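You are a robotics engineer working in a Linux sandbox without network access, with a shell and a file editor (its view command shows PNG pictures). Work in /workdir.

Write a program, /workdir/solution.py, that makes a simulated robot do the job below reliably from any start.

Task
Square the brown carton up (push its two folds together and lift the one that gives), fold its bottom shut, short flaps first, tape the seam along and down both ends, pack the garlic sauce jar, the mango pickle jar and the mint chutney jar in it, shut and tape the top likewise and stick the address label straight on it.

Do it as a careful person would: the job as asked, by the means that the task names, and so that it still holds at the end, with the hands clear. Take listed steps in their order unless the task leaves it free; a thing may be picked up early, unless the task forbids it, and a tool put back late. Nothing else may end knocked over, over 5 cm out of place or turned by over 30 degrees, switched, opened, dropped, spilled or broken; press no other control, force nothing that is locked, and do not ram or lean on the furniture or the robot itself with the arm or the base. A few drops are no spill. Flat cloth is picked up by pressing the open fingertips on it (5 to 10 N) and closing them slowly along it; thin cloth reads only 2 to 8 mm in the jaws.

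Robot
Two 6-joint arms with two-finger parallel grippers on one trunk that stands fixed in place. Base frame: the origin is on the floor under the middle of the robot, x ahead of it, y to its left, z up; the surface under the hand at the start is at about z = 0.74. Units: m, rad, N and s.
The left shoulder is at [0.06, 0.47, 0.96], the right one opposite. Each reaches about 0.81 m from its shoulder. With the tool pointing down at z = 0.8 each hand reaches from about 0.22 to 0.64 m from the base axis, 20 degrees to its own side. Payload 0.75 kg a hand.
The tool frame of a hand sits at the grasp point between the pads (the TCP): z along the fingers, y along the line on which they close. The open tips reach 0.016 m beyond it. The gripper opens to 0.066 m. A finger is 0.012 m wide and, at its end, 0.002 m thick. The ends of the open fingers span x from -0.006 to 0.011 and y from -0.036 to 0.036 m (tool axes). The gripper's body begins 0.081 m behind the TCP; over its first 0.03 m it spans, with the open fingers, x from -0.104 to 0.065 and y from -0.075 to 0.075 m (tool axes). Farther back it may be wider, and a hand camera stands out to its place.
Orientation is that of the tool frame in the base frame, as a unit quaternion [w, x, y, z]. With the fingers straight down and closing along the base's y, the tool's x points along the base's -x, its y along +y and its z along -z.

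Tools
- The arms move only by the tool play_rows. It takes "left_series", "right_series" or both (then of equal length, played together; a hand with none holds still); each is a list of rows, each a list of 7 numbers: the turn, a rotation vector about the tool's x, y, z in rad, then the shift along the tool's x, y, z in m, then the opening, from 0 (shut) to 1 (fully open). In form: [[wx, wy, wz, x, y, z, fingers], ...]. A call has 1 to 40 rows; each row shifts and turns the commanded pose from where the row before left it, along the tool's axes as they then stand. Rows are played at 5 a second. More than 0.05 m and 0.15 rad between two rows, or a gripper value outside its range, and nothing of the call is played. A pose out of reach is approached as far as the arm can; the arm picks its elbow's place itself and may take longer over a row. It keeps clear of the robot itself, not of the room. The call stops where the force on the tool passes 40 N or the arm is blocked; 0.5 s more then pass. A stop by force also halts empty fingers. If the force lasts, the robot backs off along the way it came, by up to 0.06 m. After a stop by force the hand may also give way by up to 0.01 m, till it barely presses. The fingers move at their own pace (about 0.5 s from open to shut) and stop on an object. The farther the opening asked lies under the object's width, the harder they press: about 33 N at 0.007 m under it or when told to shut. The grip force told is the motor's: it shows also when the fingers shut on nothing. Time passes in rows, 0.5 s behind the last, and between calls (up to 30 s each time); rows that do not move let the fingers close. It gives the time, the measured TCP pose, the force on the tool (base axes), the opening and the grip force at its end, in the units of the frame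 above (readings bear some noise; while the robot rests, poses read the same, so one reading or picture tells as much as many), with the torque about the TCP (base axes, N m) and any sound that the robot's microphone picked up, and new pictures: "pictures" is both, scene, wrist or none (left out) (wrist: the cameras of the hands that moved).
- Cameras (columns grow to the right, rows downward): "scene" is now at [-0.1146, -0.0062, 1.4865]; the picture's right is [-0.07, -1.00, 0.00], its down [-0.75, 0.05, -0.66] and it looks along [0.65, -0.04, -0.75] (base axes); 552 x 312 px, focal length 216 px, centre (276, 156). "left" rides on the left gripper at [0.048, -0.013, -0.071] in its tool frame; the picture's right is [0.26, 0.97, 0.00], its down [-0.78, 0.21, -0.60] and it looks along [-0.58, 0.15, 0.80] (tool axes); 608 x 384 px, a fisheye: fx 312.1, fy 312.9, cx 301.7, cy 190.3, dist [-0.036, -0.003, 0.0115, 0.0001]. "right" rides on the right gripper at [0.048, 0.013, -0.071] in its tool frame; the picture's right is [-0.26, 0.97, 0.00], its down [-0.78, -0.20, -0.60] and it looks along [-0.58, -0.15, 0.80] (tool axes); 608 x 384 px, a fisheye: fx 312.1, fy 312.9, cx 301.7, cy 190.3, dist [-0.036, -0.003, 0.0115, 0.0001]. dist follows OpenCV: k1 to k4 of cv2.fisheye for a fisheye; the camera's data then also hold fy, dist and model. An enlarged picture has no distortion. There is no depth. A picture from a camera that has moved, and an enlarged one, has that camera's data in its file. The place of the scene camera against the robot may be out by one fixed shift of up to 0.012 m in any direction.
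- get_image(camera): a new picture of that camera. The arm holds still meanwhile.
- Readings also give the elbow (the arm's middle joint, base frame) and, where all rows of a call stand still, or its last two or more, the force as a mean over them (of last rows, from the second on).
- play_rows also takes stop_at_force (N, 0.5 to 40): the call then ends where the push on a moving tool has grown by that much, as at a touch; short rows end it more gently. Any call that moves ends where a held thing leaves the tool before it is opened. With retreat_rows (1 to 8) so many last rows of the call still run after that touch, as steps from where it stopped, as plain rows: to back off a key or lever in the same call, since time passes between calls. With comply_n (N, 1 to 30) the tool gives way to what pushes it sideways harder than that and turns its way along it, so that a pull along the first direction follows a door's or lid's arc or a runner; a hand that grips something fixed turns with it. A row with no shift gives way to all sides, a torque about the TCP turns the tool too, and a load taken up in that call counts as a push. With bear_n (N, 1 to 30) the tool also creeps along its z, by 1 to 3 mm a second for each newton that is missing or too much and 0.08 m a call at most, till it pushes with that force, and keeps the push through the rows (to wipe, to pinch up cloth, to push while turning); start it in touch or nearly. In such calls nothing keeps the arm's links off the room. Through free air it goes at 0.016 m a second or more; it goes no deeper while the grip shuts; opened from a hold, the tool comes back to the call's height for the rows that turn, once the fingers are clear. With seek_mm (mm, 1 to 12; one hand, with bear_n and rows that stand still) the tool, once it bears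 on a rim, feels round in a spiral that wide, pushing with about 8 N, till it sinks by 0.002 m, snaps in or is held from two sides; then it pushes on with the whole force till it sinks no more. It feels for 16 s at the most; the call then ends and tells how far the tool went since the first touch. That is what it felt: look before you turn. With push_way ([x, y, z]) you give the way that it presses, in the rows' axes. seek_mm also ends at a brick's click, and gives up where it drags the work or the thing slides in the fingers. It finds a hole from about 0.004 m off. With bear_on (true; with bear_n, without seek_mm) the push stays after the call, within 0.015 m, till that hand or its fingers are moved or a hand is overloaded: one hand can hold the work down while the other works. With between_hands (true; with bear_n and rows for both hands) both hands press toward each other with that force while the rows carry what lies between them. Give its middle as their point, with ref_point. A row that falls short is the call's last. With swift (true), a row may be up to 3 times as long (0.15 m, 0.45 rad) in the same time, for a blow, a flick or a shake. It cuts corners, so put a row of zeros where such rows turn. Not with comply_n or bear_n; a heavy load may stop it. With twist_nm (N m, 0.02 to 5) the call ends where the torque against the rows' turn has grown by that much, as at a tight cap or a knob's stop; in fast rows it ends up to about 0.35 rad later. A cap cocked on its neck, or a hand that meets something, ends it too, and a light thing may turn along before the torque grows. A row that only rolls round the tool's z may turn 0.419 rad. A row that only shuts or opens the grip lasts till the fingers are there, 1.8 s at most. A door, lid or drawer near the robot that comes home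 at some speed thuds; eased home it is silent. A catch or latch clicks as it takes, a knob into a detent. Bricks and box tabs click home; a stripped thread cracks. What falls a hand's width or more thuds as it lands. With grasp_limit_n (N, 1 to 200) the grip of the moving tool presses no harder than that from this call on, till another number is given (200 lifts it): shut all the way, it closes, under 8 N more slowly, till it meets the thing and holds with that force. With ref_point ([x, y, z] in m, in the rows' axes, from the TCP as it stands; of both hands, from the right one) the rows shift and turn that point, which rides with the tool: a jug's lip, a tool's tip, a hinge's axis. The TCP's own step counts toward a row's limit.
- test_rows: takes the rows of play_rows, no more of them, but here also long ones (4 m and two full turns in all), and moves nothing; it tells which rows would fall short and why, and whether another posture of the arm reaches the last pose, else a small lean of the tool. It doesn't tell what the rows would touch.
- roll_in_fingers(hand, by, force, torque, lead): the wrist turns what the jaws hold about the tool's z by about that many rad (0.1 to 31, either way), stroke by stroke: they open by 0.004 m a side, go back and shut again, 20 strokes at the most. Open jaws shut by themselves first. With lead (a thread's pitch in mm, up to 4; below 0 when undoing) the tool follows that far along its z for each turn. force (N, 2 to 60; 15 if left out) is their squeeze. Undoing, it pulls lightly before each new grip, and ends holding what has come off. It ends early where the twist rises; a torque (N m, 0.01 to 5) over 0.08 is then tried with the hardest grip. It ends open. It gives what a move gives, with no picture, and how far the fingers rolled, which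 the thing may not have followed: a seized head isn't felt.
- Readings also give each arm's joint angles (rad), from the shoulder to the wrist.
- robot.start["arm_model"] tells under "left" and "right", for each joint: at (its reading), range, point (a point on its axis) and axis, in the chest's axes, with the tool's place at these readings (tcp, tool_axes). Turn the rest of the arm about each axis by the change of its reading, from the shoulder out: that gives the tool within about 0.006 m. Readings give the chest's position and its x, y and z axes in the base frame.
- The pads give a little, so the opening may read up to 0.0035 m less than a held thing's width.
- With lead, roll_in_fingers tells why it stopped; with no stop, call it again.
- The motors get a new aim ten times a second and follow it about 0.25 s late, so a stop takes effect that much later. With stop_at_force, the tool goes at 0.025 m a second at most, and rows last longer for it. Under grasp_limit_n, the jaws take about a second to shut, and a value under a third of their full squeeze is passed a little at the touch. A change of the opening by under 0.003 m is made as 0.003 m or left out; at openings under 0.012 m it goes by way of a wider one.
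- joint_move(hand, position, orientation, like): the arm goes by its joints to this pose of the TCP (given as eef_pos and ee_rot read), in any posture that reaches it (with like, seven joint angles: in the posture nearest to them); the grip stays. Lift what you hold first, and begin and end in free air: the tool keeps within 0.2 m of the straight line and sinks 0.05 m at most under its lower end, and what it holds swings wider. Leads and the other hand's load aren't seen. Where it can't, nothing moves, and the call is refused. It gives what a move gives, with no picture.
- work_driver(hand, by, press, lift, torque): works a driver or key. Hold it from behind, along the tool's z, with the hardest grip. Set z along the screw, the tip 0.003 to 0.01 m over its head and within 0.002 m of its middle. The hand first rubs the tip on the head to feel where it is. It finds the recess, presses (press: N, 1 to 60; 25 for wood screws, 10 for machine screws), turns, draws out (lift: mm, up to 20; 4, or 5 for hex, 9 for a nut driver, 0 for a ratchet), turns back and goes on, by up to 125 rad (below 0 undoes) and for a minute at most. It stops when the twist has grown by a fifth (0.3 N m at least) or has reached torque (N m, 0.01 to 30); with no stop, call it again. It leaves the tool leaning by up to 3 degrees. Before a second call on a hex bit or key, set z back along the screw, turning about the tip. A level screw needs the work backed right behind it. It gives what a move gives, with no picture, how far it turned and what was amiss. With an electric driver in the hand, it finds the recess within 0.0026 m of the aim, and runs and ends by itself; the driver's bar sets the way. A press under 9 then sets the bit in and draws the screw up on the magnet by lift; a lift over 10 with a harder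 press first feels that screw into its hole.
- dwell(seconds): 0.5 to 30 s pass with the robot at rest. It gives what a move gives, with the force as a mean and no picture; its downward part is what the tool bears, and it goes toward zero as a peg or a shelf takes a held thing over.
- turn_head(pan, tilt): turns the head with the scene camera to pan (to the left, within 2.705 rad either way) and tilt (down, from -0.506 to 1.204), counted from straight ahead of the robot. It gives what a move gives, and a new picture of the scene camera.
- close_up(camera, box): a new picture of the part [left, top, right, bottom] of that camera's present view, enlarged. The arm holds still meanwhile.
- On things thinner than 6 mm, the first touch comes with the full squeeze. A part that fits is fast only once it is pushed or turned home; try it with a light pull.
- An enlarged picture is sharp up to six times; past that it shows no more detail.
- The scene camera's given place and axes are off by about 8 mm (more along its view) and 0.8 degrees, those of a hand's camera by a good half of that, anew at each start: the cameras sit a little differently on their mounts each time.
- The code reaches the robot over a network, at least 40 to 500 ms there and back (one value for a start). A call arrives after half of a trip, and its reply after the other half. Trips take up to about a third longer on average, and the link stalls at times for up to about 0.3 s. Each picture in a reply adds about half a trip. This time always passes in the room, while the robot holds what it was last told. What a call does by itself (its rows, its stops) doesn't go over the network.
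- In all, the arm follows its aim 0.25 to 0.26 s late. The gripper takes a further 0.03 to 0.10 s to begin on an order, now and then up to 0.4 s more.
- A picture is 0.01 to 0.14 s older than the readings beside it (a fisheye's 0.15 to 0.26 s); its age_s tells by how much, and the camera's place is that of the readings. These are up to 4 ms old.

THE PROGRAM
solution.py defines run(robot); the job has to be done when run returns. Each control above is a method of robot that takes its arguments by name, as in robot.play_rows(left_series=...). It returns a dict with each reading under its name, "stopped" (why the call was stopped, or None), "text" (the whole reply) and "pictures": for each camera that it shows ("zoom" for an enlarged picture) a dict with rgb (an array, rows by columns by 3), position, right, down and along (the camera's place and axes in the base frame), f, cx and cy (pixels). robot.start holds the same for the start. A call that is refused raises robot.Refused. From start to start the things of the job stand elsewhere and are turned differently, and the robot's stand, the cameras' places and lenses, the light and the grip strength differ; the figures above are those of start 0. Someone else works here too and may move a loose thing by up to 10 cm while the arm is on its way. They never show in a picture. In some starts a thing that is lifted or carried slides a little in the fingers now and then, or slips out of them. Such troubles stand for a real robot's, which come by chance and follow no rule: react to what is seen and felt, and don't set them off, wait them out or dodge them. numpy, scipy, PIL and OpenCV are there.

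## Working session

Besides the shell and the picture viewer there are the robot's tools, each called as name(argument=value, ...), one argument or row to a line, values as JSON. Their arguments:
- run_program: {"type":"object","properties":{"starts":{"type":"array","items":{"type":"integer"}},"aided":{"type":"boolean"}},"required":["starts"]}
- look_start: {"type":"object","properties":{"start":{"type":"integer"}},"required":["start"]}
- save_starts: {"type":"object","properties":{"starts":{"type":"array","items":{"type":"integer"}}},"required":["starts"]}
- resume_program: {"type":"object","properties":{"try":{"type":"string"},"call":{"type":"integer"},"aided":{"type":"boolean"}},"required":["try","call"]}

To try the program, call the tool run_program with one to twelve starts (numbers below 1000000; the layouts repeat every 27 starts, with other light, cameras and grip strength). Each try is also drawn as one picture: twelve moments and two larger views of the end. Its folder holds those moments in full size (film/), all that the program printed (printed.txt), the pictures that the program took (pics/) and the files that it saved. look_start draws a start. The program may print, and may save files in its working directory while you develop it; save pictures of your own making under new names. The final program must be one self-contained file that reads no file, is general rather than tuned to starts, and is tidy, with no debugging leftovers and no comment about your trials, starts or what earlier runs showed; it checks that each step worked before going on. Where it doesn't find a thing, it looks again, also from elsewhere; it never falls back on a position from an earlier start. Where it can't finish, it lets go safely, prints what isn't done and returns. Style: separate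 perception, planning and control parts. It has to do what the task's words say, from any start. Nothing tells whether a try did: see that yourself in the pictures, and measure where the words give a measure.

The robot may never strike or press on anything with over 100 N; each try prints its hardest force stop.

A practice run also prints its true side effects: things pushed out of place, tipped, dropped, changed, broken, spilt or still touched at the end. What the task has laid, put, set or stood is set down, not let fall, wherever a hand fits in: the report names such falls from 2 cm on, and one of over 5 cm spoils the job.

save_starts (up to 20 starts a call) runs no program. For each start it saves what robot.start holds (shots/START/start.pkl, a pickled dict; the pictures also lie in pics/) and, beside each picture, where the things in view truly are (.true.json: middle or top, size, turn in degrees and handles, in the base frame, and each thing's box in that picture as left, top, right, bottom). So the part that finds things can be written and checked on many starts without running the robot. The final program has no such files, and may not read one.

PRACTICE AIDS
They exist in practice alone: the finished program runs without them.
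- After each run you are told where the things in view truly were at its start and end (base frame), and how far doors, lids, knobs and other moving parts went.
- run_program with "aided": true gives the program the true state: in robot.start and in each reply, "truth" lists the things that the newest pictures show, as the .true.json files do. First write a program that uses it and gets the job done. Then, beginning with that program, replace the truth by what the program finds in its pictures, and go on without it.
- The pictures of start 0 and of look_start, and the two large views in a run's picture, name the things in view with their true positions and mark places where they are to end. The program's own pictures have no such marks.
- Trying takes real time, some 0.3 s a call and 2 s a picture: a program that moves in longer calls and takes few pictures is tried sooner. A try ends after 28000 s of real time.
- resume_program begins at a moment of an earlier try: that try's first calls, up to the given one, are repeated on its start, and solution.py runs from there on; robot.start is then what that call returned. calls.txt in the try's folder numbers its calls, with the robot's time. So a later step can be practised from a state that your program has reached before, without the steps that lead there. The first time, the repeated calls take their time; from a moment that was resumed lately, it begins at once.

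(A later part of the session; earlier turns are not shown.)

```bash
cd /workdir && wc -l src/*.py dev.py fake.py solution.py && ls runs | tail -10
```

```text
  187 src/a_geometry.py
  225 src/b_control.py
  119 src/c_space.py
  306 src/d_plan.py
  165 src/e_see.py
  139 src/f_job.py
  177 dev.py
   52 fake.py
   19 solution.py
 1389 total
061_start0
062_start0
063_start0
064_start0
065_start0
066_start0
067_start0
068_start0
069_start0
070_start0
```

```bash
cd /workdir && cat src/a_geometry.py src/b_control.py
```

```text
import itertools
import re

import cv2
import numpy as np
from scipy.optimize import least_squares
from scipy.spatial.transform import Rotation

# ======================================================================
# Geometry
# ======================================================================

X, Y, Z = np.eye(3)
HANDS = ("left", "right")


class Trouble(Exception):
    """A step could not be done."""


def unit(v):
    v = np.asarray(v, float)
    return v / np.linalg.norm(v)


def level(v):
    """The horizontal unit vector under v."""
    return unit([v[0], v[1], 0.0])


def rot(axis, degrees):
    return Rotation.from_rotvec(unit(axis) * np.radians(degrees)).as_matrix()


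def rot_exp(v):
    return Rotation.from_rotvec(np.asarray(v, float)).as_matrix()


def rot_log(R):
    return Rotation.from_matrix(R).as_rotvec()


def heading(degrees):
    return rot(Z, degrees) @ X


def yaw_of(v):
    return float(np.degrees(np.arctan2(v[1], v[0])))


def pose(p, R):
    T = np.eye(4)
    T[:3, :3], T[:3, 3] = R, p
    return T


def axes(z, y=None, x=None):
    """Tool axes with the fingers along z, and y or x as near as can be to the one given."""
    z = unit(z)
    if y is None:
        y = np.cross(z, x)
    y = np.asarray(y, float)
    y = unit(y - z * (y @ z))
    return np.column_stack([np.cross(y, z), y, z])


def lean(toward, degrees):
    """A finger direction that points down and, by this angle, toward a level direction."""
    t = np.radians(degrees)
    return np.asarray(toward) * np.sin(t) - Z * np.cos(t)


def put(spot, point, R):
    """The tool pose with axes R that brings a spot of the tool to a point of the room."""
    return pose(np.asarray(point) - R @ np.asarray(spot, float), R)


def apply(T, p):
    return np.asarray(p, float) @ T[:3, :3].T + T[:3, 3]


def shifted(T, d):
    return pose(T[:3, 3] + d, T[:3, :3])


def turned(T, R, about):
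    return pose(about + R @ (T[:3, 3] - about), R @ T[:3, :3])


def blend(A, B, t):
    turn = rot_log(A[:3, :3].T @ B[:3, :3])
    return pose(A[:3, 3] + (B[:3, 3] - A[:3, 3]) * t, A[:3, :3] @ rot_exp(turn * t))


def apart(A, B):
    """Distance and angle between two poses."""
    return np.linalg.norm(B[:3, 3] - A[:3, 3]), np.linalg.norm(rot_log(A[:3, :3].T @ B[:3, :3]))


# ======================================================================
# Arm model
# ======================================================================

SHOULDER = {"left": np.array([0.06, 0.47, 0.96]), "right": np.array([0.06, -0.47, 0.96])}
MIRROR = {"left": -1.0, "right": 1.0}
UPPER_ARM, FOREARM, HAND_LENGTH, ELBOW_SET = 0.3059, 0.300, 0.1997, np.arctan2(0.06, 0.3)
JOINT_LOW = np.array([-3.054, -1.815, 0.035, -3.054, -1.8326, -3.054])
JOINT_HIGH = np.array([3.054, 1.2217, 3.106, 3.054, 2.199, 3.054])
JOINT_STIFFNESS = np.array([300.0, 350.0, 380.0, 90.0, 90.0, 15.0])
JAW = 0.066
TIP = 0.016


def _rz(a):
    c, s = np.cos(a), np.sin(a)
    return np.array([[c, -s, 0], [s, c, 0], [0, 0, 1]])


def _ry(a):
    c, s = np.cos(a), np.sin(a)
    return np.array([[c, 0, s], [0, 1, 0], [-s, 0, c]])


def links(hand, q):
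    """Elbow, wrist and tool pose at the joint angles q."""
    m = MIRROR[hand]
    waist = _rz(m * q[0])
    elbow = SHOULDER[hand] + waist @ _ry(q[1] + ELBOW_SET)[:, 2] * UPPER_ARM
    fore = waist @ _ry(q[1] + q[2])
    wrist = elbow + fore[:, 2] * FOREARM
    R = fore @ _rz(m * q[3]) @ _ry(q[4]) @ _rz(m * q[5])
    return elbow, wrist, pose(wrist + R[:, 2] * HAND_LENGTH, R)


def forward(hand, q):
    return links(hand, q)[2]


def postures(hand, T):
    """The joint angles that reach a pose: wrist bent forward first, then backward."""
    m = MIRROR[hand]
    d = T[:3, 3] - T[:3, 2] * HAND_LENGTH - SHOULDER[hand]
    reach = np.linalg.norm(d)
    if not 0.12 < reach < UPPER_ARM + FOREARM - 0.002:
        return []
    waist, pitch = np.arctan2(d[1], d[0]), np.arctan2(np.hypot(d[0], d[1]), d[2])
    upper = pitch - np.arccos((UPPER_ARM**2 + reach**2 - FOREARM**2) / (2 * UPPER_ARM * reach))
    fore = pitch + np.arccos((FOREARM**2 + reach**2 - UPPER_ARM**2) / (2 * FOREARM * reach))
    M = (_rz(waist) @ _ry(fore)).T @ T[:3, :3]
    return [np.array([m * waist, upper - ELBOW_SET, fore - upper + ELBOW_SET,
                      m * np.arctan2(s * M[1, 2], s * M[0, 2]), s * np.arccos(np.clip(M[2, 2], -1, 1)),
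                      m * np.arctan2(s * M[2, 1], -s * M[2, 0])]) for s in (1, -1)]


def inverse(hand, T, near):
    """The joint angles for a pose that follow on from the angles near, or None."""
    found = postures(hand, T)
    for q in found:
        q[[3, 5]] += 2 * np.pi * np.round((near - q)[[3, 5]] / (2 * np.pi))
    return min(found, key=lambda q: np.abs(q - near).sum(), default=None)


def within_limits(q, margin=0.09):
    return q is not None and (q > JOINT_LOW + margin).all() and (q < JOINT_HIGH - margin).all()


def joint_lag(hand, q):
    """How far the soft joints rest from their command: the sag, and half the friction band."""
    m = MIRROR[hand]
    elbow, wrist, T = links(hand, q)
    out = _rz(m * q[0])[:, 0]
    upper, fore, tool = (elbow - SHOULDER[hand]) @ out, (wrist - elbow) @ out, T[:3, 2] @ out
    frame = _rz(m * q[0]) @ _ry(q[1] + q[2])
    weight = np.cross(T[:3, 2], -Z)
    sag = [0.0, 2 + 66 * upper + 42 * fore + 4 * tool, 4.0,
           6 * m * weight @ frame[:, 2], 6 * weight @ (frame @ _rz(m * q[3]))[:, 1], 0.0]
    band = [3.0, 10.4 + 28 * upper + 15.7 * fore, 7.5, 3.3, 4.6, 3.4]
    return np.array(sag) * 1e-3, np.array(band) * 1e-3


def jacobian(hand, q, spot=(0, 0, 0)):
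    """How a spot of the tool shifts (first three rows) and the tool turns with each joint."""
    T, columns = forward(hand, q), []
    for d in np.eye(6) * 1e-5:
        U = forward(hand, q + d)
        columns.append(np.r_[apply(U, spot) - apply(T, spot), rot_log(U[:3, :3] @ T[:3, :3].T)])
    return np.column_stack(columns) / 1e-5
from a_geometry import *

# ======================================================================
# Control
# ======================================================================

ROW_SHIFT, ROW_TURN, ROWS_PER_CALL = 0.049, 0.147, 40


class Arm:
    """What one arm has been told, where it is meant to be, its joints' zero errors and the state of their friction."""

    def __init__(self, hand):
        self.hand = hand
        self.command = None
        self.aim = None
        self.way = np.zeros(6)
        self.trim = np.zeros(6)
        self.zero = np.zeros(6)
        self.opening = 1.0

    def command_for(self, q):
        """The pose to command so that the joints come to rest at q."""
        self.way = np.clip(self.way + (q - self.aim) / 0.002, -1, 1)
        self.aim = q
        sag, band = joint_lag(self.hand, q)
        wanted = q - self.zero - sag + self.way * band - self.trim
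        return forward(self.hand, np.clip(wanted, JOINT_LOW + 0.005, JOINT_HIGH - 0.005))


class Arms:
    """Moves both arms along joint paths and makes up for their sag and friction."""

    def __init__(self, robot):
        self.robot = robot
        self.reading = robot.start
        self.arm = {h: Arm(h) for h in HANDS}
        self.halted = None
        self.heard = []
        for h in HANDS:
            self.arm[h].opening = min(1.0, self.gap(h) / JAW)
            self.anchor(h)

    # ---- readings

    def take(self, reply):
        if "left_eef_pos" in reply:
            self.reading = reply
        for sounds in re.findall(r"heard: (.*)", reply["text"]):
            self.heard += sounds.split(", ")
        return reply

    def read_joints(self, hand):
        return np.array(self.reading[hand + "_joint angles"])[[0, 1, 3, 4, 5, 6]]

    def read_pose(self, hand):
        w, x, y, z = self.reading[hand + "_ee_rot"]
        return pose(self.reading[hand + "_eef_pos"], Rotation.from_quat([x, y, z, w]).as_matrix())

    def joints(self, hand):
        return self.read_joints(hand) + self.arm[hand].zero

    def pose(self, hand):
        return forward(hand, self.joints(hand))

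    def set_zero(self, hand, zero):
        arm = self.arm[hand]
        arm.aim, arm.zero = arm.aim + zero - arm.zero, zero

    def aim(self, hand):
        return forward(hand, self.arm[hand].aim)

    def miss(self, hand):
        """From where the tool is meant to be to where it is."""
        return self.pose(hand)[:3, 3] - self.aim(hand)[:3, 3]

    def gap(self, hand):
        return self.reading[hand + "_finger_gap"]

    # ---- motion

    def anchor(self, hand):
        """Make the arm's commanded pose known again by sending it to where it is."""
        T = self.read_pose(hand)
        self._send(hand, T, self.read_joints(hand))
        self._restart(hand, T)

    def _send(self, hand, T, q):
        x, y, z, w = Rotation.from_matrix(T[:3, :3]).as_quat()
        try:
            return not self.take(self.robot.joint_move(hand=hand, position=T[:3, 3].tolist(), orientation=[w, x, y, z],
                                                       like=np.insert(q, 2, 0.0).tolist()))["stopped"]
        except self.robot.Refused:
            return False

    def _restart(self, hand, command):
        arm = self.arm[hand]
        arm.command, arm.aim, arm.way = command, self.joints(hand), np.zeros(6)

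    def play(self, paths, loose=True, **options):
        """Play lists of (joint angles, opening), one for each moving hand. False if the arms were halted.

        With loose, the fingers are not meant to hold anything, so it is no halt when something leaves them."""
        rows, steps_of_rows = {h: [] for h in paths}, []
        for i in range(max(map(len, paths.values()))):
            steps = {h: path[min(i, len(path) - 1)] for h, path in paths.items()}
            goals = {h: self.arm[h].command_for(q) for h, (q, _) in steps.items()}
            spans = [apart(self.arm[h].command, T) for h, T in goals.items()]
            parts = int(max(max(d / ROW_SHIFT, a / ROW_TURN) for d, a in spans)) + 1
            steps_of_rows += [i] * parts
            for h, goal in goals.items():
                arm = self.arm[h]
                arm.opening = float(np.clip(steps[h][1], 0, 1))
                for k in range(parts):
                    T = blend(arm.command, goal, 1 / (parts - k))
                    D = np.linalg.inv(arm.command) @ T
                    rows[h].append([*rot_log(D[:3, :3]).tolist(), *D[:3, 3].tolist(), arm.opening])
                    arm.command = T
        self.halted = None
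        for i in range(0, len(steps_of_rows), ROWS_PER_CALL):
            series = {h + "_series": r[i:i + ROWS_PER_CALL] for h, r in rows.items()}
            reply = self.take(self.robot.play_rows(**series, **options))
            if reply["stopped"] or "out of reach" in reply["text"]:
                self.halted = reply["stopped"] or "out of reach"
                for h in paths:
                    self.anchor(h)
                row = re.search(r"row (\d+)", self.halted)
                if loose and row and "left the tool" in self.halted:
                    step = steps_of_rows[min(i + int(row[1]), len(steps_of_rows) - 1)]
                    return self.play({h: path[min(step, len(path) - 1):] for h, path in paths.items()}, **options)
                return False
        return True

    def solve(self, hand, poses):
        """The joint path through these poses from the arm's present aim."""
        q, path = self.arm[hand].aim, []
        for T in poses:
            q = inverse(hand, T, q)
            if not within_limits(q, 0.0):
                raise Trouble(f"the {hand} hand cannot reach {T[:3, 3].round(3)}")
            path.append(q)
        return path

    def bearing(self, hand, poses, forces, spot=(0, 0, TIP)):
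        """The poses to lead the soft arm through so that a spot of the tool, stopped at the poses given, presses with these forces."""
        forces = np.broadcast_to(forces, (len(poses), 3))
        return [forward(hand, q + force @ jacobian(hand, q, spot)[:3] / JOINT_STIFFNESS) for q, force in zip(self.solve(hand, poses), forces)]

    def follow(self, left=None, right=None, grips=None, **options):
        """Lead the hands through lists of poses, a row for each; grips holds an opening or a list of them."""
        paths = {}
        for h, poses in zip(HANDS, (left, right)):
            grip = (grips or {}).get(h)
            if poses is None and grip is None:
                continue
            qs = self.solve(h, poses) if poses is not None else [self.arm[h].aim]
            grip = self.arm[h].opening if grip is None else grip
            paths[h] = list(zip(qs, np.broadcast_to(grip, len(qs))))
        return self.play(paths, **options)

    def move(self, left=None, right=None, speed=0.2, grips=None, **options):
        """Move the hands along straight lines, so that they arrive together."""
        goals = {h: [T] for h, T in zip(HANDS, (left, right)) if T is not None}
        return self.trace(**goals, speed=speed, grips=grips, **options)

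    def trace(self, left=None, right=None, speed=0.2, grips=None, **options):
        """Lead the hands through lists of poses of equal length, on straight lines between them; grips may hold such lists too."""
        ways = {h: [self.aim(h)] + list(poses) for h, poses in zip(HANDS, (left, right)) if poses is not None}
        lines, marks = {h: [] for h in ways}, [0]
        for i in range(len(next(iter(ways.values()))) - 1):
            spans = [apart(w[i], w[i + 1]) for w in ways.values()]
            n = int(max(max(d * 5 / speed, a / 0.13) for d, a in spans)) + 1
            for h, w in ways.items():
                lines[h] += [blend(w[i], w[i + 1], (k + 1) / n) for k in range(n)]
            marks.append(marks[-1] + n)
        grips = {h: g if np.isscalar(g) else np.interp(np.arange(marks[-1]) + 1, marks, [self.arm[h].opening, *g])
                 for h, g in (grips or {}).items()}
        return self.follow(**lines, grips=grips, **options)

    def swing(self, left=None, right=None, grips=None):
        """Move the arms by their joints, through lists of joint angles."""
        paths = {}
        for h, stops in zip(HANDS, (left, right)):
            if stops is None:
                continue
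            q, path = self.arm[h].aim, []
            self.arm[h].trim = np.zeros(6)
            for goal in stops:
                samples = [forward(h, q + (goal - q) * t) for t in np.linspace(0, 1, 11)]
                pace = max(max(d / 0.04, a / 0.13) for d, a in map(apart, samples, samples[1:])) * 10
                n = int(max(pace, np.abs(goal - q).max() / 0.2)) + 1
                path += [q + (goal - q) * (i + 1) / n for i in range(n)]
                q = goal
            paths[h] = [(q, (grips or {}).get(h, self.arm[h].opening)) for q in path]
        return self.play(paths)

    def grip(self, left=None, right=None, **options):
        wanted = {h: g for h, g in zip(HANDS, (left, right)) if g is not None}
        return self.play({h: [(self.arm[h].aim, g)] for h, g in wanted.items()}, **options)

    def settle(self, hand, back=0.01 * Z, within=0.0015, along=None, tries=4):
        """Bring a hand in free air to its aim: learn what it misses by, draw back and come again."""
        arm, goal = self.arm[hand], self.aim(hand)
        for _ in range(tries):
            miss = self.miss(hand)
            if (np.linalg.norm(miss) if along is None else abs(miss @ along)) < within:
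                return True
            arm.trim += 0.7 * (self.joints(hand) - arm.aim)
            self.follow(**{hand: [shifted(goal, back * k) for k in (1, 0.4, 0)]})
        return False

    def insist(self, goals, ways, most=0.02, rounds=2):
        """Lead hands that work against something past their goals, along these ways, by as much as they have stayed behind."""
        lead = dict.fromkeys(goals, 0.0)
        for _ in range(rounds):
            for h, T in goals.items():
                lead[h] = float(np.clip(lead[h] + (T[:3, 3] - self.pose(h)[:3, 3]) @ ways[h], 0, most))
            self.move(**{h: shifted(T, lead[h] * ways[h]) for h, T in goals.items()}, speed=0.05)
        return lead

    def rest(self, *hands):
        """Let hands stay where they are, held by their joints' friction and pressing on nothing."""
        for h in hands:
            self.arm[h].aim, self.arm[h].way = self.joints(h), np.zeros(6)
        self.play({h: [(self.arm[h].aim, self.arm[h].opening)] for h in hands})
```

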